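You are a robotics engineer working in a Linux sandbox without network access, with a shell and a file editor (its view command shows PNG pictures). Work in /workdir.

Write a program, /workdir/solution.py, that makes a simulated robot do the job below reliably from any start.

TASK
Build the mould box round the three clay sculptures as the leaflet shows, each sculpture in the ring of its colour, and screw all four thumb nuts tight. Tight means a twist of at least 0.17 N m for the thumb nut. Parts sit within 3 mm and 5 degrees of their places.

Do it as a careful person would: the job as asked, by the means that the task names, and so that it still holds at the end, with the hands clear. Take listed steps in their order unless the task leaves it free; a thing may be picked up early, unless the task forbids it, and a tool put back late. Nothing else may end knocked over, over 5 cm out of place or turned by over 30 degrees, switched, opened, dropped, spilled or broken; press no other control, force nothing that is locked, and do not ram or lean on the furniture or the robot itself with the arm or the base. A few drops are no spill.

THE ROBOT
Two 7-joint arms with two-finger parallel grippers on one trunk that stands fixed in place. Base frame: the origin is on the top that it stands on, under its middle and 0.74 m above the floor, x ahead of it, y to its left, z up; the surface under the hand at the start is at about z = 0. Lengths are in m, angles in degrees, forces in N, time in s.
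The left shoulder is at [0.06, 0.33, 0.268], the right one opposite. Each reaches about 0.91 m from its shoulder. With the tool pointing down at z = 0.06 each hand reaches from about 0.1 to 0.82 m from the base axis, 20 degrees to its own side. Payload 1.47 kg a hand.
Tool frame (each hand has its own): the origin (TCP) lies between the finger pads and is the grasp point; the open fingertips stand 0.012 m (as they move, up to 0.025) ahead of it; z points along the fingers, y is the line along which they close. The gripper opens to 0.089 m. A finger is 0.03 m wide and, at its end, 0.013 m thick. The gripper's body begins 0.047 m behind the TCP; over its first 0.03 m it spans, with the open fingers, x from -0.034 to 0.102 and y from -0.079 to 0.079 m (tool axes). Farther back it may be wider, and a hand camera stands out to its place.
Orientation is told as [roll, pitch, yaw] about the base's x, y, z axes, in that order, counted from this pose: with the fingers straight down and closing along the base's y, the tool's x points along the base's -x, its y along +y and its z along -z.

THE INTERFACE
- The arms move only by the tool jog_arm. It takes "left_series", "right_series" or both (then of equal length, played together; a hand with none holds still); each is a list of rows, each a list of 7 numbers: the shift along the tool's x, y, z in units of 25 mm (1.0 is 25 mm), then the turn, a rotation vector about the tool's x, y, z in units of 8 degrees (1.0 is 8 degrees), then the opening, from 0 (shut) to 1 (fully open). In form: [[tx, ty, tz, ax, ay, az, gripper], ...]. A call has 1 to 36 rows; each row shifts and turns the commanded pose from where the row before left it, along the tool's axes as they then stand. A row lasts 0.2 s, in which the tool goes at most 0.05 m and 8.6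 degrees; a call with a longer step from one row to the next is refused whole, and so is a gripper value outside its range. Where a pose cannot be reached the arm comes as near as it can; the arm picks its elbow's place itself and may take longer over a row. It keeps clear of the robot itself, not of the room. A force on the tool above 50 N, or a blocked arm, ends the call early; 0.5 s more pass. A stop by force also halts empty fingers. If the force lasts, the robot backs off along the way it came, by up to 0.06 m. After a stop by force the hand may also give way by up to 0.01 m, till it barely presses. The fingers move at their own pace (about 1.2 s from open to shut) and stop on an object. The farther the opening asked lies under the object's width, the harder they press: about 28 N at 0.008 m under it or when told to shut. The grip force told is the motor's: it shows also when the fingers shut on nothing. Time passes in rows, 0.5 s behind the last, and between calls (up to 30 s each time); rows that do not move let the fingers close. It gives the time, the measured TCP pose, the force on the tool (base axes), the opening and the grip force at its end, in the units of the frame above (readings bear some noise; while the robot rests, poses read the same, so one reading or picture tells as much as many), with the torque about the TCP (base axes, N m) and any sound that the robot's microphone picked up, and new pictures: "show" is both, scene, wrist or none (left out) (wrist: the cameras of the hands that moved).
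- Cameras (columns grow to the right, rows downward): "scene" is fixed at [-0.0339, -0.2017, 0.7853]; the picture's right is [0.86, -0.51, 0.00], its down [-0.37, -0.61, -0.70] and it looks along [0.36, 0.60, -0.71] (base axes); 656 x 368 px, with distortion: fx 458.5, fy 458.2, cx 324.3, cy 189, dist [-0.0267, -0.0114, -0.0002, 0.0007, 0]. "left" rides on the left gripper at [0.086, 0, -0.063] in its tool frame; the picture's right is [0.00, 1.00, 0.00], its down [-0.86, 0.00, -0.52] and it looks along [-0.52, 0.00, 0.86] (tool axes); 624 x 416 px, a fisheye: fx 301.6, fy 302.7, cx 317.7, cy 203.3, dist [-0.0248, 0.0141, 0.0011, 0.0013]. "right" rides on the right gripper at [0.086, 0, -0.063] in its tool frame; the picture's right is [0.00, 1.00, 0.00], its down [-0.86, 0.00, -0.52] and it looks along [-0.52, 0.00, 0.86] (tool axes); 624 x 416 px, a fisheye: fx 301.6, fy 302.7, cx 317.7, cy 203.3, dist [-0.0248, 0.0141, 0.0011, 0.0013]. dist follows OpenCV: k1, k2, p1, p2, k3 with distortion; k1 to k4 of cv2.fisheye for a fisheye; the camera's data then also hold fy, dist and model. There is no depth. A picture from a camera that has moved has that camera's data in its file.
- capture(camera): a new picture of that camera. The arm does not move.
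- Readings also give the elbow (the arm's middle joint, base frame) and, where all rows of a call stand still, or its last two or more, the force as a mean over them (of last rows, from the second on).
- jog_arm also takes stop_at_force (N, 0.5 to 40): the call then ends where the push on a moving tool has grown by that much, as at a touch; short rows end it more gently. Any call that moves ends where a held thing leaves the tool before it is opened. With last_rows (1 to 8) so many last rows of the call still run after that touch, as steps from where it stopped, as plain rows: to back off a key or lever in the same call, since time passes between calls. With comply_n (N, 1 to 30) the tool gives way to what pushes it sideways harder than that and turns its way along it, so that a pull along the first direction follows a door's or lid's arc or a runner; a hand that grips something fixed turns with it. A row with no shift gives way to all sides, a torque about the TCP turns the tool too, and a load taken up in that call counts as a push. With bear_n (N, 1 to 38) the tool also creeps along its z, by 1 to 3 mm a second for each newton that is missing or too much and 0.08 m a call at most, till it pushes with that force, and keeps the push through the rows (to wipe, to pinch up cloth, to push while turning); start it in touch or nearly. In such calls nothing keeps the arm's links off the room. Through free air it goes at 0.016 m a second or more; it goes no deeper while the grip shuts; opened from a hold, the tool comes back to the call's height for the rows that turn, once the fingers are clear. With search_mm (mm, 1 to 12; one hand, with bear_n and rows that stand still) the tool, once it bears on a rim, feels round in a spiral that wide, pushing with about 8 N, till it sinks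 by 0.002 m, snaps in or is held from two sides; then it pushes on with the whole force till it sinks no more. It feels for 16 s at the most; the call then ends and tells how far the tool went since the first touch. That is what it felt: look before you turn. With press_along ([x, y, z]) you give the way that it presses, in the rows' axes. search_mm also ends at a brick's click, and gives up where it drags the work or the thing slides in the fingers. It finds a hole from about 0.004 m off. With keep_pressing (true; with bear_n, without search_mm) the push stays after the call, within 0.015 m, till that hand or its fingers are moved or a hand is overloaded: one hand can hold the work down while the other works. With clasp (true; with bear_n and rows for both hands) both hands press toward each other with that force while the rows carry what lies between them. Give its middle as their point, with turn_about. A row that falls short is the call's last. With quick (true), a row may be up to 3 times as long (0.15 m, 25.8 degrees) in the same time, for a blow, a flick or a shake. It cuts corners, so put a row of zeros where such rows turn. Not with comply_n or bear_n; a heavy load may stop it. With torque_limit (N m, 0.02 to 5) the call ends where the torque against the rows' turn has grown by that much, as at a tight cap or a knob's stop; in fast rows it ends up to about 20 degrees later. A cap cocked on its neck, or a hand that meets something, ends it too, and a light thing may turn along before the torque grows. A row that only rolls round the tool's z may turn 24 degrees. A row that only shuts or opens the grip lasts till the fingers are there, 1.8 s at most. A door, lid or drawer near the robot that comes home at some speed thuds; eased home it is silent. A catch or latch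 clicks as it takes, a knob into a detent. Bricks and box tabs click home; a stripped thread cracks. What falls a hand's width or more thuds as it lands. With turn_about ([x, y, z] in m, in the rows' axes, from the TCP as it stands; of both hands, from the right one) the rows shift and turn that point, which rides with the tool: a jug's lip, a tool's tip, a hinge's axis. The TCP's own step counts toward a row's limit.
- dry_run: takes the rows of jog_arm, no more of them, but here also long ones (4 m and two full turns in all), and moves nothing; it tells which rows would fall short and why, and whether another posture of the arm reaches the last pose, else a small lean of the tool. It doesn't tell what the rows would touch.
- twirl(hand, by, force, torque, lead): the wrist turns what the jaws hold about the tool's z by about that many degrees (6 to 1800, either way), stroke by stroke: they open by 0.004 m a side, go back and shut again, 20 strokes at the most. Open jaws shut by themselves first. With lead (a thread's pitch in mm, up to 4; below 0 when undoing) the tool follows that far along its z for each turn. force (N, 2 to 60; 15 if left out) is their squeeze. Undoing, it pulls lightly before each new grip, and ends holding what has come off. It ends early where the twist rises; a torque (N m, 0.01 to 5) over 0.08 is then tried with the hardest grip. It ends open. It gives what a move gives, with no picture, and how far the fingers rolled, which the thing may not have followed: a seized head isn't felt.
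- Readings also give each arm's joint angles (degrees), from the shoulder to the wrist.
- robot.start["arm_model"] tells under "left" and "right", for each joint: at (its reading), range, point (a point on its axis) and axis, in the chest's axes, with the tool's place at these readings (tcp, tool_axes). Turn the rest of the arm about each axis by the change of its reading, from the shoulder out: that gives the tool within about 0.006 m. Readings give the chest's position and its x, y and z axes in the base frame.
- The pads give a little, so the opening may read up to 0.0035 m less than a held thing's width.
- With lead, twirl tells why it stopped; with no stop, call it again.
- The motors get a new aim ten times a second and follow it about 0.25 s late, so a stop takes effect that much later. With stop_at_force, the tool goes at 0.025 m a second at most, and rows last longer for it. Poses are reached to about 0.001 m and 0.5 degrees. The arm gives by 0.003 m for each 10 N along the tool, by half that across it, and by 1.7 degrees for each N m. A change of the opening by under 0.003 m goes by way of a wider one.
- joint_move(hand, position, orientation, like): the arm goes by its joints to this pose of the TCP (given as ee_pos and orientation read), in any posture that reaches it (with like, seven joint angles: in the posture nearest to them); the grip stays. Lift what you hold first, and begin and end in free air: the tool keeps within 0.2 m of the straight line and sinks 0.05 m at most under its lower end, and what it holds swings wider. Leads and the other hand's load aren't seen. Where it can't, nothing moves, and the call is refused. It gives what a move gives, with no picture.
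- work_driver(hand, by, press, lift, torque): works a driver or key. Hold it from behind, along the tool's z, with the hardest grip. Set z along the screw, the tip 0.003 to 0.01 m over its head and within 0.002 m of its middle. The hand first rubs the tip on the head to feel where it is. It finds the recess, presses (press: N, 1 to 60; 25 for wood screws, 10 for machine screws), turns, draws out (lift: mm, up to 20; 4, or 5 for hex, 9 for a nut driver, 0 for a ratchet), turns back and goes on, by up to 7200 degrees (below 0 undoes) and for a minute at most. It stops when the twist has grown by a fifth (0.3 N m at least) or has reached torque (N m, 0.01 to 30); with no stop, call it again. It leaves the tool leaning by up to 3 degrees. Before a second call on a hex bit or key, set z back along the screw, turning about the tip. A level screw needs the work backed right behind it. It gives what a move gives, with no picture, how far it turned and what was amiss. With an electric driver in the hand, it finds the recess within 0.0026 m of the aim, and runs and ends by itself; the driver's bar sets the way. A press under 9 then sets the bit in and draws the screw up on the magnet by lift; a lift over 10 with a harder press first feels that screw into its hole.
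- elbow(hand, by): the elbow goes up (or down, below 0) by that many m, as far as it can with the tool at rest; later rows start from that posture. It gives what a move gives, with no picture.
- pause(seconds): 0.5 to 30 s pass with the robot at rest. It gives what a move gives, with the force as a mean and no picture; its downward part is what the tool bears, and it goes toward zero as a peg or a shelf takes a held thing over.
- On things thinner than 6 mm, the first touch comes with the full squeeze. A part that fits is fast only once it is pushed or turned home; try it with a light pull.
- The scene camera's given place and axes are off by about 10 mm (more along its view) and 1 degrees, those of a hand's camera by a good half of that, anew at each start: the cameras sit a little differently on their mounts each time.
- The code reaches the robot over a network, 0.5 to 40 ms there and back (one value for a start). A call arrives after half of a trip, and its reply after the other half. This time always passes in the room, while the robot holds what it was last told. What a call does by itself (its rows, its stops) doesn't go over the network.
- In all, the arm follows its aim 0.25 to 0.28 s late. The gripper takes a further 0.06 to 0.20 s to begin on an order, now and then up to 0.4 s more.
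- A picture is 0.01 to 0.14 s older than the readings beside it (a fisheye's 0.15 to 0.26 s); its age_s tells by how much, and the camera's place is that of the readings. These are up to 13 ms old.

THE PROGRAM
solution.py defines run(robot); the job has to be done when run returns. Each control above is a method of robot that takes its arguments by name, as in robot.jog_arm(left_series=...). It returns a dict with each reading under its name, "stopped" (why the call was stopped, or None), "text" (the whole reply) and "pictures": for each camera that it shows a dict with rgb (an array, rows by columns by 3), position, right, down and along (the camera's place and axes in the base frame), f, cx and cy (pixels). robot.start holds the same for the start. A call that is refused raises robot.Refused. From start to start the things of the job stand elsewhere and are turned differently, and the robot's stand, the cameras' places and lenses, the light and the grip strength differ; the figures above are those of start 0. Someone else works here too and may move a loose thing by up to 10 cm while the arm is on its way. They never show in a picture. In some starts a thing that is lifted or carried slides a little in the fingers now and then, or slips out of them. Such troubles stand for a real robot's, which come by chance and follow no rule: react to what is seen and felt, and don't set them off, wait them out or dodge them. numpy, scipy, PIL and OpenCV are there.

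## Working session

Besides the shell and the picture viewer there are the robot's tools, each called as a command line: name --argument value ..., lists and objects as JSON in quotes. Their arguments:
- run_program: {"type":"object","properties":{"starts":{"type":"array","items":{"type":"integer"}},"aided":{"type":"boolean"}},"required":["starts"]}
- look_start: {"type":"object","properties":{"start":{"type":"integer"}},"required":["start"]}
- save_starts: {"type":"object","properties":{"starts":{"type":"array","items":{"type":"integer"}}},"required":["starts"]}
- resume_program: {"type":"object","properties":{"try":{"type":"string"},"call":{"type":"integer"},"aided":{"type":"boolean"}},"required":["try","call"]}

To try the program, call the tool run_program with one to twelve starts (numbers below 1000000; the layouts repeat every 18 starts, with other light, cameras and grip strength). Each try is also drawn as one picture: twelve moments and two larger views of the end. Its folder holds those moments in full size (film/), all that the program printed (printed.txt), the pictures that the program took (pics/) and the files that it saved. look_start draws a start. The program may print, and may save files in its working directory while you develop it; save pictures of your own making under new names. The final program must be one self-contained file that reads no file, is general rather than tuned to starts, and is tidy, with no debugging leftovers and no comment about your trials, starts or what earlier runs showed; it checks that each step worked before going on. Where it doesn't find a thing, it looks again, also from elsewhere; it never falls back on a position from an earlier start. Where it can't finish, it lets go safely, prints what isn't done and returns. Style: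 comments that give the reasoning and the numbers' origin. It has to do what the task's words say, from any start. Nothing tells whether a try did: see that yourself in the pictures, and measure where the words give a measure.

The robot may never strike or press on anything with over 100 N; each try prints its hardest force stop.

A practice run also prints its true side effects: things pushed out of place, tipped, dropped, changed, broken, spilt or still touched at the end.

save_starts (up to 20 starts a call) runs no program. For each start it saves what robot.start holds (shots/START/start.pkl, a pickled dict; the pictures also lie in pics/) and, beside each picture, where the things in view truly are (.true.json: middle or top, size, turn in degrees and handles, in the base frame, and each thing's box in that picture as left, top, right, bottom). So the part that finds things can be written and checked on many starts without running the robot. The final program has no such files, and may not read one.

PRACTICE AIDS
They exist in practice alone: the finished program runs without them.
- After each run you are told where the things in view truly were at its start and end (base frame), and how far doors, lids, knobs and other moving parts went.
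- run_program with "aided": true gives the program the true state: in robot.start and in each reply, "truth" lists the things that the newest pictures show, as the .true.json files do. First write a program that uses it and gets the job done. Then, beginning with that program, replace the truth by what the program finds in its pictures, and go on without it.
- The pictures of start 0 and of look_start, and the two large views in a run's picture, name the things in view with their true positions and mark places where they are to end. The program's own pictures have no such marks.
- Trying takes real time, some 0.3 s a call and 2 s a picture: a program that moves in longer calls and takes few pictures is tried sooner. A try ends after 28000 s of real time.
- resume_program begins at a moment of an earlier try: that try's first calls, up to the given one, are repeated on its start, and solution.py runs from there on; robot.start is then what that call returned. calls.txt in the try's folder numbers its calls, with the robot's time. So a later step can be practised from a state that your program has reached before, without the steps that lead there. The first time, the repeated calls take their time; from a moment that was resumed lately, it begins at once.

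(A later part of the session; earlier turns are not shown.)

```bash
cd /workdir/dev; cat src/d* src/e*
```

```text
# ---------------------------------------------------------------- moving a hand

ROW_SHIFT, ROW_TURN = 45.0, 8.3      # just under what one row may do
MOST_ROWS = 36
# From the arm's model: the wrist joint lies this far behind the TCP and toward
# the elbow, and the forearm's axis is bent down from the line between its joints.
WRIST_BEHIND, WRIST_ASIDE = 247.0, 76.0
UPPER_ARM, FOREARM, FOREARM_BEND = 298.0, 351.0, np.radians(12.75)
WRIST_POINTS = 62 * directions(120)
FARTHEST_WRIST = 550.0               # in x; the table may stand against a wall
COLUMN_BERTH = 215.0                 # column, camera and 35 mm to spare
TOUCH = 7.0                          # N; a greater push would shove the loose base


class Setback(Exception):
    """A step did not work; the message says what was seen or felt."""


def hand_pose(place, yaw, lean=(0, 0, 0)):
    """Tool pose with the fingers down, then leant by a rotation vector."""
    return pose(place, axes=turn(lean) @ turn(yaw * Z) @ DOWN)


def yaw_and_lean(T):
    """The reverse of hand_pose."""
    axis = np.cross(-Z, T[:3, 2])
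    lean = unit(axis) * angle_between(-Z, T[:3, 2])
    return yaw_of(turn(-lean) @ T[:3, :3] @ DOWN), lean


def offered(roll=0, back=0):
    """The right hand's pose for holding a part in mid-air: level and pointing to
    the left, where both arms reach with ease. Rolling turns its camera downward."""
    return hand_pose((300, 110 - back, 310), 180 - roll, 90 * X)


def squared(held, planned):
    """The pads centre and square a part; within their plane it stays as it was."""
    off = held @ inverse(planned)
    return pose(off[:3, 3] * (1, 0, 1), axes=turn(turn_vector(off[:3, :3]) * Y)) @ planned


def run_up(T):
    """The shift from a grasp to where the fingers begin to slide onto the part. The hand
    comes straight down, but if its pads are not upright it must go the last bit along them."""
    return 30 * unit(Z - T[2, 1] * T[:3, 1]) * (abs(T[2, 1]) > 0.1)


def raised(T, height, load=np.zeros((0, 3))):
    """The tool pose above or below T at which the lowest point of the hand and
    its load is at this height."""
    lowest = apply(T, np.vstack([HAND_POINTS, finger_points(0, 0), load]))[:, 2].min()
    return shifted(T, (height - lowest) * Z)


def level_with(T, other):
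    return shifted(T, (other[2, 3] - T[2, 3]) * Z)


def straight(start, end, step=ROW_SHIFT):
    """Poses, one per row, on the straight way from start to end."""
    shift, spin = end[:3, 3] - start[:3, 3], turn_vector(end[:3, :3] @ start[:3, :3].T)
    n = int(np.ceil(max(norm(shift) / step, norm(spin) / ROW_TURN, 1)))
    return [pose(start[:3, 3] + shift * i / n, axes=turn(spin * i / n) @ start[:3, :3])
            for i in range(1, n + 1)]


class Hand:
    """One arm. Rows are steps from the commanded pose, so `aim` keeps track of it."""

    def __init__(self, robot, side, readings):
        self.robot, self.side, self.readings = robot, side, readings
        chest = np.array(readings["chest position"])
        self.shoulder = 1000 * (chest + readings["arm_model"][side]["point"][0])
        self.aim, self.asked = self.pose, self.opening
        self.mount = np.eye(4)
        self.backdrop = lambda points: 0      # height of what stands behind the work

    def read(self, name):
        return np.array(self.readings[f"{self.side}_{name}"], float)

    @property
    def pose(self):
        axes = Rotation.from_euler("xyz", self.read("orientation"), degrees=True).as_matrix()
        return pose(1000 * self.read("ee_pos"), axes=axes @ DOWN)

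    @property
    def opening(self):
        return 1000 * float(self.read("gripper_width"))

    @property
    def force(self):
        return self.read("mean force" if f"{self.side}_mean force" in self.readings else "ft_force")

    @property
    def twist(self):
        return self.polar(self.aim)[3]

    def note(self, reply):
        """Keeps a reply's readings, which are those of both hands."""
        for side in ("left", "right"):
            self.readings.pop(f"{side}_mean force", None)
        self.readings.update(reply)
        return reply

    def rows(self, path, start):
        rows = []
        for T in path:
            step, start = inverse(start) @ T, T
            rows.append([*(step[:3, 3] / 25).tolist(), *(turn_vector(step[:3, :3]) / 8).tolist(),
                         float(np.clip(self.asked / FULL_OPENING, 0, 1))])
        return rows

    def follow(self, path, still=0, **options):
        """Runs through the poses, then rests for `still` rows. Returns why it
        was stopped, or None."""
        path = path + [path[-1]] * still
        for i in range(0, len(path), MOST_ROWS):
            part = path[i:i + MOST_ROWS]
            series = {f"{self.side}_series": self.rows(part, self.aim)}
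            reply = self.note(self.robot.jog_arm(**series, **options))
            stopped = reply["stopped"] or ("out of reach" if "out of reach" in reply["text"] else None)
            self.aim = self.pose if stopped or "bear_n" in options else part[-1]
            if stopped:
                return stopped
        return None

    def go(self, path, still=0):
        """A move through free air, which nothing should stop. In leaning far, the
        arm would swing its elbow down among the things, so it is raised on the way."""
        while path:
            leans = [angle_between(T[:3, 2], self.aim[:3, 2]) for T in path]
            count = next((i for i, lean in enumerate(leans, 1) if lean > 20), len(path))
            piece, path = path[:count], path[count:]
            leaning = max(tilt_of(T @ pose(axes=DOWN)) for T in (self.aim, piece[-1])) > 20
            stopped = self.follow(piece, 0 if path or leaning else still)
            if leaning and not stopped:
                stopped = self.note(self.robot.elbow(hand=self.side, by=0.3))["stopped"]
            if stopped:
                raise Setback(stopped)

    def feel(self, *poses, force=TOUCH, step=10, still=1):
        """Goes slowly through the poses and stops at a touch. Returns whether it touched."""
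        path = [self.aim]
        for T in poses:
            path += straight(path[-1], T, step)
        stopped = self.follow(path[1:], still, stop_at_force=force)
        if stopped and "force on the tool changed" not in stopped:
            raise Setback(stopped)
        return bool(stopped)

    def can_follow(self, path):
        if len(path) > MOST_ROWS:
            path = [path[i] for i in np.linspace(0, len(path) - 1, MOST_ROWS).astype(int)]
        reply = self.robot.dry_run(**{f"{self.side}_series": self.rows(path, self.aim)})
        return "fall short" not in reply["text"]

    def polar(self, T):
        """Radius, azimuth, height and wrist turn about this arm's shoulder, and
        the lean. The wrist's stop is at turn 0, with the camera toward the
        shoulder, so the turn is counted from -360 to 0."""
        x, y = T[:2, 3] - self.shoulder[:2]
        azimuth = np.degrees(np.arctan2(y, x))
        yaw, lean = yaw_and_lean(T)
        return np.array([np.hypot(x, y), azimuth, T[2, 3], (yaw - azimuth) % 360 - 360,
                         *(turn(-azimuth * Z) @ lean)])

    def upright(self, place, twist):
        return hand_pose(place, self.polar(hand_pose(place, 0))[1] + twist)

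    def from_polar(self, p):
        swing = turn(p[1] * Z)
        return hand_pose(self.shoulder * (1, 1, 0) + swing @ (p[0], 0, p[2]), p[1] + p[3], swing @ p[4:])

    def arc(self, start, end, coarse=1):
        """Poses that swing round the shoulder, never cross the wrist's stop,
        and bow out from the arm's own column."""
        a, b = self.polar(start), self.polar(end)
        change = b - a
        bow = min(max(COLUMN_BERTH - min(a[0], b[0]), 0), abs(change[1]) + abs(change[3]))
        shares = np.linspace(0, 1, 41)
        fine = a + shares[:, None] * change
        if min(norm(a[4:]), norm(b[4:]), norm(change[4:])) > 20:
            # From one strong lean to another by way of upright, lest the wrist flip.
            fine[:, 4:] = np.outer(np.maximum(1 - 2 * shares, 0), a[4:]) + np.outer(np.maximum(2 * shares - 1, 0), b[4:])
        fine[:, 0] += np.clip(COLUMN_BERTH - fine[:, 0], 0, bow * np.minimum(1, 5 * np.minimum(shares, 1 - shares)))
        poses = [self.from_polar(p) for p in fine]
        rows = np.cumsum([0] + [max(norm(Q[:3, 3] - P[:3, 3]) / ROW_SHIFT, 1e-6,
                                    norm(turn_vector(Q[:3, :3] @ P[:3, :3].T)) / ROW_TURN)
                                for P, Q in zip(poses, poses[1:])])
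        marks = np.linspace(0, rows[-1], int(np.ceil(rows[-1] / coarse)) + 1)[1:]
        return [self.from_polar(np.array([np.interp(m, rows, column) for column in fine.T])) for m in marks]

    def way(self, start, end, floor, load=np.zeros((0, 3)), coarse=1):
        """Straight up till hand and load clear the height `floor`, round the
        shoulder, and straight down to `end`."""
        points = np.vstack([HAND_POINTS, finger_points(0, 0), load])
        top = -np.inf
        for T in [start] + self.arc(start, end, 2):
            placed = np.vstack([apply(T, points), self.wrist(T) + WRIST_POINTS])
            top = max(top, T[2, 3] + np.max(np.maximum(floor, self.backdrop(placed)) - placed[:, 2]))
        first, last = (shifted(T, max(top - T[2, 3], 0) * Z) for T in (start, end))
        rise, sink = (straight(P, Q, ROW_SHIFT * coarse) if abs(P[2, 3] - Q[2, 3]) > 1 else []
                      for P, Q in ((start, first), (last, end)))
        return rise + self.arc(first, last, coarse) + sink

    def forearm(self, tools):
        """About where the wrist joint is and which way the forearm runs, with the
        elbow up, for each of an array of tool poses."""
        z = tools[..., :3, 2]
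        behind = wrist = tools[..., :3, 3] - WRIST_BEHIND * z
        for _ in range(3):
            reach = wrist - self.shoulder
            span = norm(reach)
            corner = np.arccos(np.clip((span ** 2 + FOREARM ** 2 - UPPER_ARM ** 2) / (2 * span * FOREARM), -1, 1))
            slope = (np.arcsin((reach[..., 2] / span).clip(-1, 1)) - corner - FOREARM_BEND)[..., None]
            way = unit(reach * (1, 1, 0)) * np.cos(slope) + Z * np.sin(slope)
            wrist = behind - WRIST_ASIDE * unit(way - z * np.sum(way * z, -1)[..., None])
        return wrist, way

    def wrist(self, tool):
        return self.forearm(tool)[0]

    def strain(self, tools):
        """How awkward each of an array of tool poses is; infinite if hopeless."""
        def angle(v, toward, zero):
            return np.degrees(np.arctan2(np.sum(v * toward, -1), np.sum(v * zero, -1)))

        y, z = tools[..., :3, 1], tools[..., :3, 2]
        wrist, forearm = self.forearm(tools)
        span, outward = norm(wrist - self.shoulder), unit((wrist - self.shoulder) * (1, 1, 0))
        radial = unit((tools[..., :3, 3] - self.shoulder) * (1, 1, 0))
        lean = np.degrees(np.arccos(np.clip(-z[..., 2], -1, 1)))
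        roll = np.degrees(np.arcsin(np.abs(y[..., 2]).clip(0, 1)))
        twist = np.abs(angle(y, radial, np.cross(radial, Z)))
        # In line with the forearm the wrist flips over, so the tool has to pass that by.
        out, beside = angle(z, outward, -Z), np.degrees(np.arcsin(np.abs(np.cross(outward, z)[..., 2]).clip(0, 1)))
        bend = np.hypot(np.maximum(angle(forearm, outward, -Z) - out, 0), beside * 25 / np.maximum(out, 25))
        cost = (lean / 6 + roll / 3 + twist / 90 + np.maximum(twist - 125, 0) / 8 + np.maximum(22 - bend, 0) / 2
                + np.maximum(160 - span, 0) / 6 + np.maximum(span - 590, 0) / 8)
        lowest = (tools[..., 2, :3] @ HAND_CORNERS.T).min(-1) + tools[..., 2, 3]
        return np.where((roll < 60) & (twist < 165) & (bend > 11) & (span > 112) & (span < 640)
                        & (lean < 92) & (lowest > 7) & (wrist[..., 0] < FARTHEST_WRIST), cost, np.inf)

    def unwind(self):
        """Brings an arm back to the usual posture if it has flipped its wrist or elbow,
        or is so near the wrist's stop that its pose does not tell on which side."""
        joints = self.read("joint angles")
        if abs(joints[2]) > 110 or joints[5] < -10 or abs(self.twist + 180) > 172:
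            self.follow(straight(self.aim, raised(self.aim, 320)))
            x, y, z = (self.shoulder * (1, 1, 0) + (330, 0, 380)) / 1000
            with contextlib.suppress(self.robot.Refused):
                self.note(self.robot.joint_move(hand=self.side, position=[x, y, z], orientation=[0, 0, 180],
                                                like=[0, -25, 0, 110, 0, 90, 0]))
            self.aim = self.pose

    def line_up(self, T, point=(0, 0, 0), within=0.45):
        """Comes down to just over T. Joint friction leaves the tool up to 1 mm off
        its aim, differently for each way it moves, so the miss of a point in the
        tool frame is trimmed away while going down. Returns False at a touch."""
        for height in (9, 6, 3, 0):
            goal = shifted(T, height * Z)
            if self.feel(level_with(goal, max(goal, self.aim, key=lambda P: P[2, 3])), goal):
                return False
            miss = apply(goal, point) - apply(self.pose, point)
            self.aim = shifted(goal, -miss)
            if norm(miss[:2]) < within:
                break
        return True

    def settle(self, T, force=TOUCH):
        """Goes the last bit down to T, and on if joint friction has left the tool
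        high. Returns whether it touched."""
        for _ in range(3):
            if self.feel(T, force=force, step=3):
                return True
            high = self.pose[2, 3] - T[2, 3]
            if high < 1:
                break
            self.aim = shifted(T, high * Z)
        return False

    def aside(self, T):
        """A pose 70 mm beside T, for a second picture, toward the middle of the reach."""
        sides = [shifted(T, by * unit(T[:3, 1] * (1, 1, 0))) for by in (-70, 70)]
        return min(sides, key=lambda P: abs(self.polar(P)[0] - 330))

    def rolling(self, twist, step):
        """Poses that turn the upright tool to this twist, `step` degrees a row at most."""
        angle = self.twist - twist
        n = int(abs(angle) / step) + 1
        return [self.aim @ pose(yaw=angle * i / n) for i in range(1, n + 1)]

    def set_grip(self, opening):
        self.asked = opening
        return self.follow([self.aim])

    def holds(self, grasp):
        """The pads give, so a grip reads up to 3.5 mm under the part's width."""
        return abs(self.opening - grasp.width) <= 3.5

    def look(self):
        picture = self.robot.capture(camera=self.side)["pictures"][self.side]
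        return View(picture, self.mount, self.pose, self.opening)


# ---------------------------------------------------------------- planning a grasp

# A place for a part, on a carrier or on the table. It first meets a peg, rod,
# groove or hole `lead` above it; a seat in mid-air has no lead. If the part won't
# stay as it is put, `settled` is where it will.
Seat = collections.namedtuple("Seat", "carrier offset lead cost settled", defaults=[0, None])


def place_of(item):
    """Pose in the base frame of a Thing or a Seat."""
    return item.offset if item.carrier is None else place_of(item.carrier) @ item.offset


class Room:
    """How high things stand on the table, as a map seen from above. The hand
    comes and goes vertically, so being above the map is being clear."""

    CELL, ORIGIN, SHAPE = 2.0, np.array([-250.0, -650]), (520, 860)
    MARGINS = (2, 6, 12, 22)
    FINGER_COSTS = (np.inf, 4, 1, 0, 0)      # by the number of margins kept
    BODY_COSTS = (np.inf, 18, 7, 2.5, 0)
    CLUTTER = 80.0                           # things that are not ours may stand this high
    BERTH = 125.0                            # the upright hand's radius, with room to spare

    def __init__(self, points, strange, backdrop, wrist):
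        grid = self.ORIGIN + self.CELL * np.moveaxis(np.indices(self.SHAPE), 0, -1)
        self.strange = np.zeros(self.SHAPE, np.uint8)
        self.strange[self.cells(strange)] = 1
        self.strange = cv2.dilate(self.strange, np.ones((9, 9), np.uint8))
        self.heights, self.wrist = np.float32(backdrop(grid)), wrist
        np.maximum.at(self.heights, self.cells(points), points[:, 2])
        # Away from the kit there may be walls and furniture, so that counts as high.
        hull = cv2.convexHull(np.int32(self.cells(points)[::-1]).T.copy())
        outside = cv2.fillConvexPoly(np.ones(self.SHAPE, np.uint8), hull, 0)
        self.away = cv2.distanceTransform(outside, cv2.DIST_L2, 3) * self.CELL > self.BERTH
        self.grown = []
        for margin in self.MARGINS:
            size = 2 * int(margin / self.CELL) + 1
            disc = cv2.getStructuringElement(cv2.MORPH_ELLIPSE, (size, size))
            self.grown.append(cv2.dilate(np.where(self.away, 300, self.heights), disc) + margin / 4)
        self.known = {}

    def cells(self, points):
        index = np.round((points[:, :2] - self.ORIGIN) / self.CELL).astype(int)
        return tuple(np.clip(index, 0, np.array(self.SHAPE) - 1).T)

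    def height(self, points):
        return self.heights[self.cells(points)]

    def margins_kept(self, points):
        cells = self.cells(points)
        return sum(bool((points[:, 2] >= heights[cells]).all()) for heights in self.grown)

    def tightness(self, tool, grasp):
        """The cost of having the hand at this pose; infinite if it would touch."""
        key = (np.round(tool, 2) + 0.0).tobytes(), grasp.width, grasp.opening
            fingers = apply(tool, finger_points(grasp.opening, grasp.width))
            body, wrist = apply(tool, HAND_POINTS) - 6 * Z, self.wrist(tool)
            if wrist[2] < 220:
                body = np.vstack([body, wrist + WRIST_POINTS])
            if run_up(tool).any():
                fingers, body = (np.vstack([points, points + run_up(tool)]) for points in (fingers, body))
            low = body[body[:, 2] < self.CLUTTER]
            self.known[key] = (self.FINGER_COSTS[self.margins_kept(fingers)]
                               + self.BODY_COSTS[self.margins_kept(body)]
                               + np.max((self.CLUTTER - low[:, 2]) * (1 + 24 * self.strange[self.cells(low)]),
                                        initial=0) / 24)


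def in_gripper(points, grasp, margin, play):
    """Whether any of the points (in the tool frame) is within `margin` of the
    hand's body, or in the way of the fingers as they close till `play` is left."""
    boxes = [np.add(box, [[-margin], [margin]]) for box in HAND_BODY + [HAND_CAMERA]]
    boxes += finger_boxes(grasp.opening, grasp.width + 2 * play)
    return any(((points > low) & (points < high)).all(1).any() for low, high in boxes)


def fouls(kind, grasp, T):
    """Whether the part at T would itself be in the way of the gripper, as that comes or closes."""
    points, entry = kind.surface[::3], T @ grasp.entry
    coming = [apply(inverse(shifted(entry, by)) @ T, points)
              for by in (0 * Z, run_up(entry) + 10 * Z, run_up(entry) + 40 * Z)]
    return (in_gripper(apply(inverse(grasp.tool), points), grasp, 5, 2)
            or in_gripper(np.vstack(coming), grasp, 5, (grasp.opening - grasp.width) / 2 - 2))


def clashes(tool, grasp, other_tool, other_grasp):
    """Whether a hand that comes from above would get within some 8 mm of the other."""
    points = apply(tool, np.vstack([HAND_POINTS, finger_points(grasp.opening, grasp.width)]))
    swept = np.vstack([points + shift for shift in [*8 * directions(8), 30 * Z, 60 * Z]])
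    return in_gripper(apply(inverse(other_tool), swept), other_grasp, 0, 0)


def transfers(hand, room, kind, grasps, start, seats):
    """Yields (cost, grasp, seat) for taking a part from `start` to one of the
    seats in one of the grasps, the easiest first."""
    picks = start @ np.array([grasp.entry for grasp in grasps]).reshape(-1, 4, 4)
    strains = hand.strain(picks)
    usable = [i for i in np.flatnonzero(np.isfinite(strains))
              if len(seats) < 100 or np.isfinite(room.tightness(picks[i], grasps[i]))]
    if not (usable and seats):
        return
    grasps, picks = [grasps[i] for i in usable], picks[usable]
    places = np.array([place_of(seat) for seat in seats])[:, None] @ np.array([grasp.tool for grasp in grasps])
    turning = 1 - np.sum(places[..., :3, 0] * picks[..., :3, 0], -1)
    costs = (strains[usable] + hand.strain(places) + turning / 3
             + [grasp.cost for grasp in grasps] + [[seat.cost] for seat in seats])
    # Clearance is the dear part, so it is only worked out as far as needed.
    waiting = []
    for t, g in zip(*np.unravel_index(np.argsort(costs, axis=None), costs.shape)):
        while waiting and waiting[0][0] <= costs[t, g]:
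            cost, best_g, best_t = heapq.heappop(waiting)
            yield cost, grasps[best_g], seats[best_t]
        if np.isinf(costs[t, g]):
            break
        cost = costs[t, g] + room.tightness(picks[g], grasps[g])
        if np.isfinite(cost):
            cost += room.tightness(places[t, g], grasps[g])
        if np.isfinite(cost) and not fouls(kind, grasps[g], start):
            heapq.heappush(waiting, (cost, g, t))
    for cost, g, t in sorted(waiting):
        yield cost, grasps[g], seats[t]


def shoves(hand, room, kind, T):
    """Ways of getting a part that lies at T into the open with the shut fingertips, the
    best first, as (tool pose, shift, whether they bear on its top or push it from behind)."""
    points, shut, found = apply(T, kind.surface[::3]), Grasp(None, 0, 0), []
    middle, tips, grasps = points.mean(0), circle(20, 0, 12), kind.grasps_at(T)
    top = points[:, 2].max()
    crest = points[points[:, 2] > top - 4]
    crowding = cv2.GaussianBlur(np.clip(room.grown[3], 60 * room.strange, 90), (0, 0), 30 / room.CELL)

    def snags(shift):
        """The share of it that would meet something on the way, or end off the bare table."""
        meets = max(np.mean(points[:, 2] + 2 < room.height(points + share * shift)) for share in np.linspace(0, 1, 12))
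        return meets + room.strange[room.cells(points + shift)].mean() / 20

    def merit(shift):
        there = shifted(T, shift)
        grip = next(transfers(hand, room, kind, grasps, there, [Seat(None, shifted(there, 200 * Z), 0)]), [60])
        return min(grip[0], 60) + crowding[room.cells(points + shift)].mean() / 2 + norm(shift) / 20

    def starts(shift):
        """Where the fingertips may begin. A push is surer than friction on the top."""
        way = unit(shift)
        along, beside = (points - middle) @ way, (points - middle) @ np.cross(Z, way)
        for side in range(-30, 31, 10):
            band = np.abs(beside - side) < 10
            if band.any():
                spot = middle + (along[band].min() - 20) * way + side * np.cross(Z, way)
                low = max(room.height(spot + share * shift + 0.75 * tips).max() for share in np.linspace(0, 1, 8)) + 2
                face = points[band & (along < along[band].min() + 6), 2]
                for rank, z in enumerate(np.arange(max(low, face.min()), face.max() - 2, 8)[:4]):
                    yield (*spot[:2], z), abs(side) / 3 + rank, False
        for spot in crest[::len(crest) // 12 + 1]:
            yield (*(spot + 6 * way)[:2], top + 2), 10 + abs(np.cross(way, spot - middle)[2]) / 3, True

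    # Its own axes are among the ways, as it may lie along the edge of something.
    ways = [*circle(1, 0), *(sign * unit(axis * (1, 1, 0)) for axis in T[:3, :3].T for sign in (1, -1) if abs(axis[2]) < 0.7)]
    shifts = [length * way for way in ways for length in (25, 45, 70, 105) if snags(length * way) < snags(0 * Z) + 0.01]
    for rank, shift in sorted(((merit(shift), shift) for shift in shifts), key=lambda pair: pair[0]):
        if len(found) > 50:
            break
        options = []
        for (spot, cost, on_top), yaw in itertools.product(starts(shift), range(0, 360, 90)):
            tool = hand_pose(spot + fingertip(0) * Z, np.degrees(np.arctan2(shift[1], shift[0])) + yaw)
            cost += rank + hand.strain(tool) + max(
                room.tightness(shifted(tool, share * shift), shut) for share in (0, 0.33, 0.67, 1))
            if np.isfinite(cost) and not in_gripper(apply(inverse(tool), points - 2 * Z), shut, 3, 0):
                options.append((cost, tool, shift + 5 * unit(shift), on_top))
        for on_top in (False, True):
            found += sorted((option for option in options if option[3] == on_top), key=lambda option: option[0])[:1]
    return [option[1:] for option in sorted(found, key=lambda option: option[0])]
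```

```bash
cd /workdir/dev; cat src/f*
```

```text
# ---------------------------------------------------------------- what is where

GOOD_SUPPORT = 0.45        # right fits agree at 0.55 or more, wrong ones at under 0.4


def table_seats(kind, T, spots, cost=0):
    """Seats on the table at these spots, with the part tilted as at T and turned any way."""
    T = shifted(T, -apply(T, kind.middle) * (1, 1, 0) - apply(T, kind.surface)[:, 2].min() * Z)
    return [Seat(None, pose(spot, yaw) @ T, 0, cost) for spot in spots for yaw in range(0, 360, 30)]


def air_seats(kind, T):
    """Seats in mid-air where the right hand can take a part that has fallen over, to T."""
    if kind.side_grip is None or tilt_of(T) < 30:
        return []
    return [Seat(None, offered() @ inverse(kind.side_grip.tool) @ A @ B, None, 4)
            for A in kind.alike for B in kind.same]


def short_of(seats, others, lift, cost):
    """Seats `lift` above the `others`, from which a part settles into the given ones."""
    return [Seat(other.carrier, shifted(other.offset, lift * Z), max(other.lead - lift, 0), cost, seat)
            for seat, other in zip(seats, others)]


class Thing:
    """A part or a stand. It moves with its carrier, if it has one; its offset
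    is None while its place is not known."""

    def __init__(self, kind, carrier=None, offset=None):
        self.kind, self.carrier, self.offset = kind, carrier, offset
        self.last_seen = None

    @property
    def known(self):
        return self.offset is not None and (self.carrier is None or self.carrier.known)

    @property
    def whereabouts(self):
        """Where its middle is, or last was."""
        return apply(place_of(self), self.kind.middle) if self.known else self.last_seen

    def put(self, T, carrier=None):
        self.carrier = carrier
        self.offset = T if carrier is None else inverse(place_of(carrier)) @ T
        self.last_seen = apply(T, self.kind.middle)

    def lose(self):
        self.last_seen, self.carrier, self.offset = self.whereabouts, None, None


class Scene:
    """All things of the kit, and what the pictures have shown of them."""

    def __init__(self, columns, wrist):
        self.base, self.tray, self.rack, self.trestle = (Thing(kind) for kind in (BASE, TRAY, RACK, TRESTLE))
        stands = [self.tray, self.rack, self.trestle]
        self.things = [self.base, *stands, Thing(ACORN), Thing(PUMPKIN), Thing(COTTAGE)]
        self.things += [Thing(kind, stand, offset) for stand in stands for kind, offset in stand.kind.holds]
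        self.columns = [(COLUMN, pose((*at[:2], 0))) for at in columns]
        self.wrist, self.leaflet = wrist, None
        self.bare, self.strange = None, np.zeros((0, 3))

    def of_kind(self, kind):
        return [thing for thing in self.things if thing.kind is kind]

    def group(self, thing):
        return alone(thing.kind) + [(t.kind, t.offset) for t in self.things if t.carrier is thing]

    def others(self, *these):
        """(kind, pose) of what is known, without these things and their riders."""
        return self.columns + [(t.kind, place_of(t)) for t in self.things
                               if t.known and t not in these and t.carrier not in these]

    def room(self, *parts):
        """The room for handling these parts, whose own spots count as within the kit."""
        things = [apply(T, kind.surface) for kind, T in self.others(*parts)]
        spots = [apply(place_of(part), part.kind.surface) * (1, 1, 0) for part in parts if part.known]
        return Room(np.vstack(things + spots), self.strange, self.backdrop, self.wrist)

    def floor(self):
        """A height at which everything on the table is cleared with room to spare."""
        tops = [apply(T, kind.surface[::5])[:, 2].max() for kind, T in self.others() if kind is not COLUMN]
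        return max([ROD_TOP] + tops) + 16

    def backdrop(self, points):
        """The leaflet's height at these points. It is too pale to be found, but
        leans back by 30 degrees from 45 mm or more behind the tray's posts, and
        reaches along to the base."""
        if self.leaflet is None:
            return np.zeros(points.shape[:-1])
        back, along = np.moveaxis(points[..., :2] - self.leaflet, -1, 0)
        return np.clip(back, 0, 170) * np.tan(np.radians(60)) * (along > -150) * (along < 350)

    def refit(self, views, thing, hiders=()):
        """Sharpens the pose of a thing that is about where it was, with the help of what
        rides on it or else without. Returns whether it is there, or None if out of sight."""
        group, hiders = self.group(thing), self.others(thing) + list(hiders)
        riders = [(kind, place_of(thing) @ offset) for kind, offset in group[1:]]
        for group, hiders in [(group, hiders), (group[:1], hiders + riders)][:len(group)]:
            found = fit(views, group, place_of(thing), hiders, (3, 3, 0, 0, 0, 1.5), (10, 5, 3, 2))
            if found.points >= 20 and found.support >= GOOD_SUPPORT:
                thing.put(found.pose, thing.carrier)
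                return True
        return None if found.points < 20 else False

    def find(self, views, thing):
        """Searches the whole table for an upright thing with its riders."""
        group, others = self.group(thing), self.others(thing)
        if any(kind.colour for kind, _ in group):
            turns = FRAME.alike if thing.kind in (BASE, TRESTLE) else [np.eye(4)]
            found = best_of(fit(views, group, T @ A, others) for T in Table(views).search(group) for A in turns)
            if found.support >= GOOD_SUPPORT and found.points >= 40:
                thing.put(found.pose)
                return True
        return False

    def survey(self, views):
        """Brings all that stands on the table up to date. A part that has left
        its place may lie anyhow, and is hunted for when its turn comes."""
        for thing in self.things:
            if thing.carrier is None and (not thing.known or self.refit(views, thing) is False):
                if thing.kind.grasps and thing.last_seen is not None:
                    thing.lose()
                else:
                    self.find(views, thing)
        if self.tray.known and self.leaflet is None:
            posts = apply(place_of(self.tray), [offset[:3, 3] for kind, offset in TRAY.holds if kind is POST])
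            self.leaflet = np.array([posts[:, 0].max() + 45, posts[:, 1].mean()])
        # What is neither bare table nor close to a thing of ours is strange.
        spots, room = Table.SPOTS.reshape(-1, 3), self.room()
        self.bare = (Table(views).layer("bare", 0) > 0.6).ravel()
        strange = ~self.bare & (room.grown[2][room.cells(spots)] < 4)
        self.strange = spots[ndimage.binary_opening(strange.reshape(Table.SPOTS.shape[:2]), np.ones((3, 3))).ravel()]

    def racked(self, part):
        """If the part is a wall, the others that stand in the rack."""
        return [t for t in self.things if t.carrier is self.rack and t is not part and isinstance(part.kind, WallKind)]

    def leaning_poses(self, part):
        """Where a wall may have toppled against one in the rack, which hides much of it."""
        poses = []
        for other, side, lean in itertools.product(self.racked(part), (-1, 1), (0, 8, 16, 24, 33, 42)):
            slope = np.radians(lean)
            foot = side * (5.5 + min((80 - SLOT) * np.tan(slope), 80 * np.sin(slope)))
            poses.append(place_of(other) @ pose((0, foot, SLOT), axes=turn(side * lean * X)))
        return poses

    def hunt(self, views, part):
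        """Looks for a part that may lie anyhow, first near where it last was."""
        kind, known, room = part.kind, self.others(part), self.room(part)
        near = place_of(self.base)[:3, 3] if part.last_seen is None else part.last_seen

        def doubt(T):
            """A part lies on something, mostly as on a flat, and seldom far off."""
            points = apply(T, kind.surface[::3])
            gap = np.min(points[:, 2] - room.height(points))
            askew = min((abs(tilt_of(T) - tilt) for tilt in kind.tilts), default=0) > 0.1
            return min(abs(gap), 6) / 50 + 0.07 * askew + max(norm(T[:3, 3] - near) - 250, 0) / 1500

        # The leaflet has pictures of all parts, in their colours.
        lumps = [middle for middle in Table(views).lumps(kind, known) if self.backdrop(middle) < 40]
        # A wall must not be fitted to the edges of its twin.
        known += [(kind.sway, place_of(other)) for other in self.racked(part) if other.kind is kind]
        fits = [fit(views, alone(kind), T, known, ANYHOW, (8, 5, 3, 2)) for T in self.leaning_poses(part)]
        fits = [f for f in fits if f.points > 80]
        for middle in sorted(lumps, key=lambda p: norm(p - near))[:5]:
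            if any(f.support > 0.7 and f.points > 40 for f in fits):
                break
            fits += fits_anyhow(views, kind, middle, np.median(room.height(middle + circle(6, 0))), known)
        found = best_of(fits, doubt)
        if found.support - doubt(found.pose) < GOOD_SUPPORT - 0.1:
            return False
        if kind.period:
            part.put(min((found.pose @ A for A in kind.same), key=lambda T: round(tilt_of(T) / 30)))
        else:
            part.put(shifted(pointing(found.pose[:3, 2]), found.pose[:3, 3]))
        return True

    def free_spots(self, part, room):
        """Bare places on the table with space round them, nearest to the part first."""
        spots = Table.SPOTS.reshape(-1, 3)
        free = self.bare & (room.height(spots) == 0) & ~room.away[room.cells(spots)]
        free = np.pad(np.uint8(free).reshape(Table.SPOTS.shape[:2]), 1)
        space = cv2.distanceTransform(free, cv2.DIST_L2, 3)[1:-1, 1:-1].ravel() * Table.CELL
        wide = np.flatnonzero((space > part.kind.size / 2 + 12) & (spots[:, 0] > 70))
        chosen = []
        for spot in spots[wide[np.argsort(norm(spots[wide] - part.whereabouts) - 2.5 * np.minimum(space[wide], 60))]]:
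            if len(chosen) < 16 and all(norm(spot - other) > 45 for other in chosen):
                chosen.append(spot)
        return chosen

    def holders(self, part):
        """Seats for the part in the free slots of the rack and holes of the tray."""
        kind = part.kind
        if isinstance(kind, WallKind):
            stand, lead, fitting = self.rack, SLOT, (kind, LONG_WALL)
        else:
            stand, lead, fitting = self.tray, STEM, (kind,) if kind in (FUNNEL, PIN) else ()
        taken = [t.offset[:3, 3] for t in self.things if t.carrier is stand and t is not part]
        return [Seat(stand, T @ A, lead) for held, T in stand.kind.holds for A in kind.same
                if stand.known and held in fitting and all(norm(T[:3, 3] - at) > 10 for at in taken)]

    def rests(self, part, spots):
        """Places to put a part down and grip it anew: a list of those where it will
        stand upright, then lists of those where it is ever further from that."""
        kind = part.kind
        rests = [self.holders(part)]
        if kind in (FUNNEL, PIN):
            # A stem that is halfway in its hole slides home, which spares the fingers the rim.
            rests[0] += short_of(rests[0], rests[0], 8, 4)
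        if kind in (POST, FRAME):
            rests[0] += [seat for A in kind.same for seat in table_seats(kind, A, spots, cost=4)]
        # A round part rights itself from a slight tilt and a slight height, which
        # is as near as the leaning hand may get.
        for tilt, most in kind.tilts.items():
            slanted = {slant: table_seats(kind, pose(axes=turn((tilt + slant) * X)), spots)
                       for slant in (0, most / 2, most)}
            seats = [seat for slant, lift in itertools.product(slanted, (0, 5, 10))
                     for seat in short_of(slanted[0], slanted[slant], lift, slant / 3 + lift / 2)]
            if tilt == 0:
                rests[0] += seats
            elif tilt < tilt_of(place_of(part)) - 20:
                rests.append(seats)
        return rests
```

```bash
cd /workdir/dev; sed -n 1,330p src/g*
```

```text
# ---------------------------------------------------------------- the job

SEATED = 2.0               # mm that a part may seem to be above its seat
SLIDE = 20.0               # mm that a part may slide down in the fingers unseen
OVER_LOOSE = 105.0         # no loose thing is this high, not even a wall on the rack's top
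TIGHT = 0.25               # N m; 0.17 is asked, and the reading is good to 0.03
NUT_WIDTH, NUT_OPENING = 24.5, 36.0
MOST_GOES = 16             # at one part
FAIR = 24                  # the cost of a transfer up to which no new grip is worth it

Plan = collections.namedtuple("Plan", "cost grasp seat")


class Lost(Exception):
    """The job cannot be finished."""


class HemmedIn(Setback):
    """There is no room to grip a part where it lies."""


class Job:
    """The left arm does the work, as the kit lies on its side of the table."""

    def __init__(self, robot):
        self.robot, readings = robot, dict(robot.start)
        self.hand, self.idle = Hand(robot, "left", readings), Hand(robot, "right", readings)
        self.scene = Scene([self.hand.shoulder, self.idle.shoulder, (0, 0)], self.hand.wrist)
        self.hand.backdrop = self.scene.backdrop
        self.blocked = []          # tool poses that did not work for the part in hand
        self.shoved = []           # ways in which it has been shoved
        self.passing = False       # whether the right hand holds that part

    # ------------------------------------------------------------ looking

    def look_at(self, point, height, twist):
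        """A picture from `height` above the table with the point well clear
        of the fingers, or None if the arm cannot get there."""
        hand, floor = self.hand, self.scene.floor()
        T = hand.upright((point[0], point[1], height + CAMERA_PLACE[2]), twist)
        T = shifted(T, (0.3 * height - CAMERA_PLACE[0]) * T[:3, 0])
        if not hand.can_follow(hand.way(hand.aim, T, floor, coarse=4)):
            return None
        hand.asked = FULL_OPENING
        hand.go(hand.way(hand.aim, T, floor), still=4)
        return hand.look()

    def overview(self, sweep):
        """Pictures of the whole working area from high up. Further sweeps have
        the hand turned other ways, and take in the sides too."""
        hand, twist = self.hand, (-180, -100, -260)[sweep]
        stations = [(380, 55), (380, 5), (380, -45)]
        if sweep:
            stations = [(260, 100), *stations, (200 * sweep + 80, -70)]
        hand.unwind()
        views = [self.look_at(hand.shoulder + turn(azimuth * Z) @ (radius, 0, 0), 340, twist)
                 for radius, azimuth in stations[::1 if hand.polar(hand.aim)[1] > 5 else -1]]
        return [view for view in views if view]

    def look_round(self, point, offset=0):
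        """Close pictures of a point from four sides."""
        twists = np.add((-60, -140, -220, -300), offset)[::1 if self.hand.twist > -180 else -1]
        views = [self.look_at(point, self.scene.floor() + 90, twist) for twist in twists]
        return [view for view in views if view]

    def stow(self):
        """Takes the right hand high up to its own side, out of the way."""
        idle = self.idle
        idle.unwind()
        with contextlib.suppress(Setback):
            idle.go(idle.way(idle.aim, idle.from_polar(np.array([330, -45, 350, -90, 0, 0, 0])), 180))

    def prepare(self):
        """Calibrates the camera and finds the kit."""
        self.stow()
        views = []
        for sweep in range(3):
            views += self.overview(sweep)
            # Uncalibrated pictures disagree by some pixels, so one is fitted at a time.
            found = best_of(fit([view], alone(BASE), T @ A, (), (10, 10, 10, 1, 1, 5), (12, 8, 4, 2))
                            for T in Table(views).search(alone(BASE), 3) for A in BASE.alike for view in views)
            if found.support < 0.6:
                continue
            views += self.look_round(found.pose[:3, 3])
            self.hand.mount, found = calibrate(views, pose(found.pose[:3, 3] * (1, 1, 0), yaw_of(found.pose)))
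            if found.support >= 0.6:
                self.scene.base.put(found.pose)
                self.scene.survey(views)
                return
        raise Lost("the base was not found")

    def locate(self, views, part, seats):
        """Finds the part on its stand, in one of the seats, or lying anyhow.
        Returns the seat if it is in one."""
        scene = self.scene
        scene.survey(views)
        if part.known and part.carrier in (scene.tray, scene.rack, scene.trestle) and scene.refit(views, part):
            return None
        part.lose()
        for seat in (seats + scene.holders(part))[::len(part.kind.same)]:
            if self.confirm(views, part, seat):
                return seat
        scene.hunt(views, part)
        return None

    def look_again(self, part, seats, attempt):
        """Sees what has moved and where the part is, from afar and then from
        close by. Returns the seat that it is in, if any."""
        views, studied = [], []
        for sweep in range(3):
            views += self.overview(sweep)
            for _ in range(3):
                seat, point = self.locate(views, part, seats), part.whereabouts
                if point is None or any(norm(point - other) < 60 for other in studied):
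                    break
                views += self.look_round(point, (0, 25, -25)[attempt % 3])
                studied.append(point)
            if part.known:
                return seat
        return None

    def look_twice(self, poses, load=np.zeros((0, 3))):
        """Pictures from poses side by side, which together show depth."""
        hand, floor, views = self.hand, self.scene.floor(), []
        for T in poses:
            # A load goes at half speed, as whatever falls from a fast hand rolls far.
            way = hand.way(hand.aim, T, floor + SLIDE, load, 0.5) if len(load) else hand.way(hand.aim, T, floor)
            if hand.can_follow(way):
                hand.go(way, still=3)
                views.append(hand.look())
        if not views:
            raise Setback("the arm cannot get to where it would look")
        return views

    def check_carrier(self, views, seat, hiders):
        if seat.carrier and self.scene.refit(views, seat.carrier, hiders) is False and seat.carrier.kind.colour:
            raise Setback(f"the {seat.carrier.kind.name} is not where it was")

    def confirm(self, views, part, seat, within=2.5):
        """Whether the pictures show the part in its seat."""
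        kind, home = part.kind, place_of(seat)
        found = fit(views, alone(kind), home, self.scene.others(part), within * np.array([0.4, 0.4, 1, 1, 1, 1]), (8, 5, 3, 2))
        off = apply(found.pose, kind.middle) - apply(home, kind.middle)
        # Only a nut can be lower than its seat; for the rest that is an error of the fit.
        sunk = np.clip(off[2], -THREAD, 0)
        if found.points < 20 or found.support < 0.35 or norm(off - sunk * Z) > within:
            return False
        part.put(shifted(home, off * (1, 1, 0) + sunk * Z * (kind is NUT)), seat.carrier)
        return True

    def inspect(self, part, seat, within):
        """Looks whether the part that was just let go sits in the seat."""
        views = self.look_twice([self.hand.aim, self.hand.aside(self.hand.aim)])
        part.lose()
        self.check_carrier(views, seat, [(part.kind, place_of(seat))])
        if not self.confirm(views, part, seat, within):
            raise Setback(f"the {part.kind.name} is not seen to sit as it should")

    # ------------------------------------------------------------ planning

    def plan(self, part, grasps, seats, room, worst=np.inf, helps=lambda seat: True):
        """The easiest grasp that takes the part to one of the seats and that
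        the arm can follow all the way, or None."""
        hand, start, floor = self.hand, place_of(part), self.scene.floor()
        refused, judged = [], {}
        for cost, grasp, seat in transfers(hand, room, part.kind, grasps, start, seats):
            if cost > worst or len(refused) > 14 or len(judged) > 100:
                break
            pick, place = start @ grasp.entry, place_of(seat) @ grasp.tool
            if any(np.abs(T[:3, :3] - bad[:3, :3]).max() < 0.2 and norm(T[:3, 3] - bad[:3, 3]) < 20
                   for T in (pick, place) for bad in refused + self.blocked):
                continue
            if (seat.lead is None and clashes(place, grasp, offered(), part.kind.side_grip)
                    or self.passing and clashes(pick, grasp, self.idle.pose, part.kind.side_grip)):
                continue
            rest = seat.settled or seat
            if id(rest) not in judged:
                judged[id(rest)] = helps(rest)
            if not judged[id(rest)]:
                continue
            load = apply(inverse(grasp.tool), part.kind.surface[::7])
            there, on = hand.way(hand.aim, pick, floor, coarse=4), hand.way(pick, place, floor, load, coarse=4)
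            if hand.can_follow(there + on):
                return Plan(cost, grasp, seat)
            refused.append(place if hand.can_follow(there) else pick)
        return None

    def effort(self, kind, start, seats, room):
        """The cost of the easiest transfer, without asking the arm."""
        return next(transfers(self.hand, room, kind, kind.grasps_at(start), start, seats), [np.inf])[0]

    def choose(self, part, seats):
        """A plan straight to a seat if there is a fair one, else by way of a rest."""
        kind, start, room = part.kind, place_of(part), self.scene.room(part)

        def leads_to(goals, worst):
            def helps(rest):
                T = place_of(rest)
                elsewhere = norm(apply(T, kind.body) - apply(start, kind.body)).mean() > 15
                return elsewhere and self.effort(kind, T, goals, room) < worst
            return helps

        seats, grasps = seats + air_seats(kind, start), kind.grasps_at(start)
        plan = self.plan(part, grasps, seats, room, FAIR)
        if plan:
            return plan
        spots = self.scene.free_spots(part, room)
        rests, samples = self.scene.rests(part, spots), self.scene.rests(part, spots[::4])
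        plan = (self.plan(part, grasps, rests[0], room, 1.5 * FAIR, leads_to(seats, FAIR))
                or self.plan(part, grasps, seats, room, 1.5 * FAIR))
        for stage, places in enumerate(rests):
            plan = plan or self.plan(part, grasps, places, room, 2 * FAIR,
                                     leads_to(sum(samples[:stage], seats), 2 * FAIR))
        # Hemmed in, it is first moved into the open as it lies, by whatever grip there is.
        aside = table_seats(kind, start, [spot for spot in spots if norm(spot - start[:3, 3] * (1, 1, 0)) > 50])
        onward = sum(samples, seats)
        plan = (plan or self.plan(part, grasps + kind.rough_grasps_at(start), aside, room, np.inf,
                                  leads_to(onward, 1.8 * FAIR))
                or self.plan(part, grasps, sum(rests, seats), room, np.inf, leads_to(onward, np.inf)))
        if not plan:
            self.blocked.clear()
            raise HemmedIn(f"no way was found to grip the {kind.name}")
        return plan

    # ------------------------------------------------------------ handling

    def hover(self, part, grasp):
        """Brings the open hand over the part. Returns whether it is still there."""
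        hand, scene = self.hand, self.scene
        height = max(OVER_LOOSE, apply(place_of(part), part.kind.surface)[:, 2].max() + 10)
        hand.asked = grasp.opening
        hand.go(hand.way(hand.aim, raised(place_of(part) @ grasp.entry, height), scene.floor()), still=4)
        planned = place_of(part)[:3, 3]
        return scene.refit([hand.look()], part) is not False and norm(place_of(part)[:3, 3] - planned) < 6

    def pick(self, part, grasp):
        """Grips the part below the hand. Returns its pose in the tool frame."""
        hand, pick = self.hand, place_of(part) @ grasp.entry @ pose(grasp.dip * Z)
        if hand.line_up(shifted(pick, run_up(pick)), within=0.9):
            hand.settle(pick)
        if hand.pose[2, 3] - pick[2, 3] > 2:
            raise Setback(f"the fingers touched something above the {part.kind.name}")
        hand.set_grip(0)
        planned = inverse(grasp.tool)
        held = squared(inverse(hand.pose) @ place_of(part) @ grasp.entry @ planned, planned)
        if grasp.slant is not None:
            # The part can only swing into line once its foot is off the ground.
            hand.feel(shifted(hand.aim, 25 * Z), force=2 * TOUCH, step=4, still=3)
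        if not hand.holds(grasp):
            raise Setback(f"the grip on the {part.kind.name} is {hand.opening:.0f} mm wide")
        return held

    def carry(self, part, held, seat):
        """Takes the part over the seat and looks how it has slid in the fingers
        and where exactly the seat is. Returns the part's pose in the tool frame."""
        hand, kind = self.hand, part.kind
        load = apply(held, kind.surface[::7])
        over = raised(place_of(seat) @ inverse(held), self.scene.floor() + SLIDE, load)
        views = self.look_twice([hand.aside(over), over], load)
        if hand.opening < 2:
            raise Setback("the held thing left the tool")
        self.check_carrier(views, seat, [(kind, view.tool @ held) for view in views])
        found = fit_held(views[-1], kind, hand.pose @ held, self.scene.others(part))
        return inverse(hand.pose) @ found.pose if found.support > 0.35 else held

    def insert(self, part, held, seat, search):
        """Lowers the held part into its seat, feeling up to `search` mm round
        for it. Returns whether it went home."""
        hand, middle = self.hand, part.kind.middle

        def gap():
            return apply(hand.pose @ held, middle)[2] - apply(place_of(seat), middle)[2]

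        def push(force):
            """Each stop relieves the side force, so pushing again may gain more."""
            before = np.inf
            while SEATED < gap() < before - 2:
                before = gap()
                hand.feel(shifted(hand.aim, -(before + 2) * Z), force=force, still=2)
            return gap() <= SEATED

        above = shifted(place_of(seat) @ inverse(held), (seat.lead + 3) * Z)
        if hand.line_up(above, held[:3, 3]):
            # A hard knock on the rim would swing the part in the fingers, so this goes slowly.
            hand.feel(shifted(above, -8 * Z), force=4, step=1.2)
        if gap() < seat.lead - 3 and push(TOUCH):
            return True
        if search and SEATED < gap() < seat.lead + 4:
            hand.follow([hand.aim], still=2, bear_n=6, search_mm=search, press_along=(-hand.aim[2, :3]).tolist())
            if gap() < seat.lead - 3 and push(TOUCH):
                return True
        # Most of the way in, only the part's height in the fingers may be in doubt.
        if gap() < max(seat.lead / 3, 4):
            push(2 * TOUCH)
            return True
        return False

    def deliver(self, part, held, seat, grasp):
        """Carries the held part to a seat and puts it in, trying afresh if need be."""
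        hand, depth = self.hand, STEM
        # Feeling about may swing a round part in the fingers, so that is tried by sight first.
        for search in (2.5 if part.kind.period else 0, 2.5, 4, 4):
            if hand.feel(shifted(hand.aim, depth * Z), force=2 * TOUCH, still=0):
                raise Setback(f"the {part.kind.name} is stuck")
            held = self.carry(part, held, seat)
            place = place_of(seat) @ inverse(held)
            if (norm(turn_vector((held @ grasp.tool)[:3, :3])) > 8
                    and np.isinf(hand.strain(place) + self.scene.room(part).tightness(place, grasp))):
                raise Setback(f"the {part.kind.name} has swung in the fingers")
            if self.insert(part, held, seat, search):
                part.put(place_of(seat), seat.carrier)
                return
            depth = max(place_of(seat)[2, 3] + seat.lead - (hand.pose @ held)[2, 3], 0) + 5
        raise Setback(f"the {part.kind.name} does not go into its place")

    def withdraw(self, opening):
        """Lets go and rises clear of everything."""
        hand = self.hand
        hand.set_grip(opening)
        off = straight(hand.aim, shifted(hand.aim, 20 * Z), 10)
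        clear = max(raised(hand.aim, self.scene.floor()), off[-1], key=lambda T: T[2, 3])
        hand.follow(off + straight(off[-1], clear))

    def put_back(self, part, held, origin, grasp):
        """Returns a part that is still held to where it came from or to a holder,
        or else sets it down in the open, or else where the hand is."""
        hand, scene = self.hand, self.scene
        room = scene.room(part)
```

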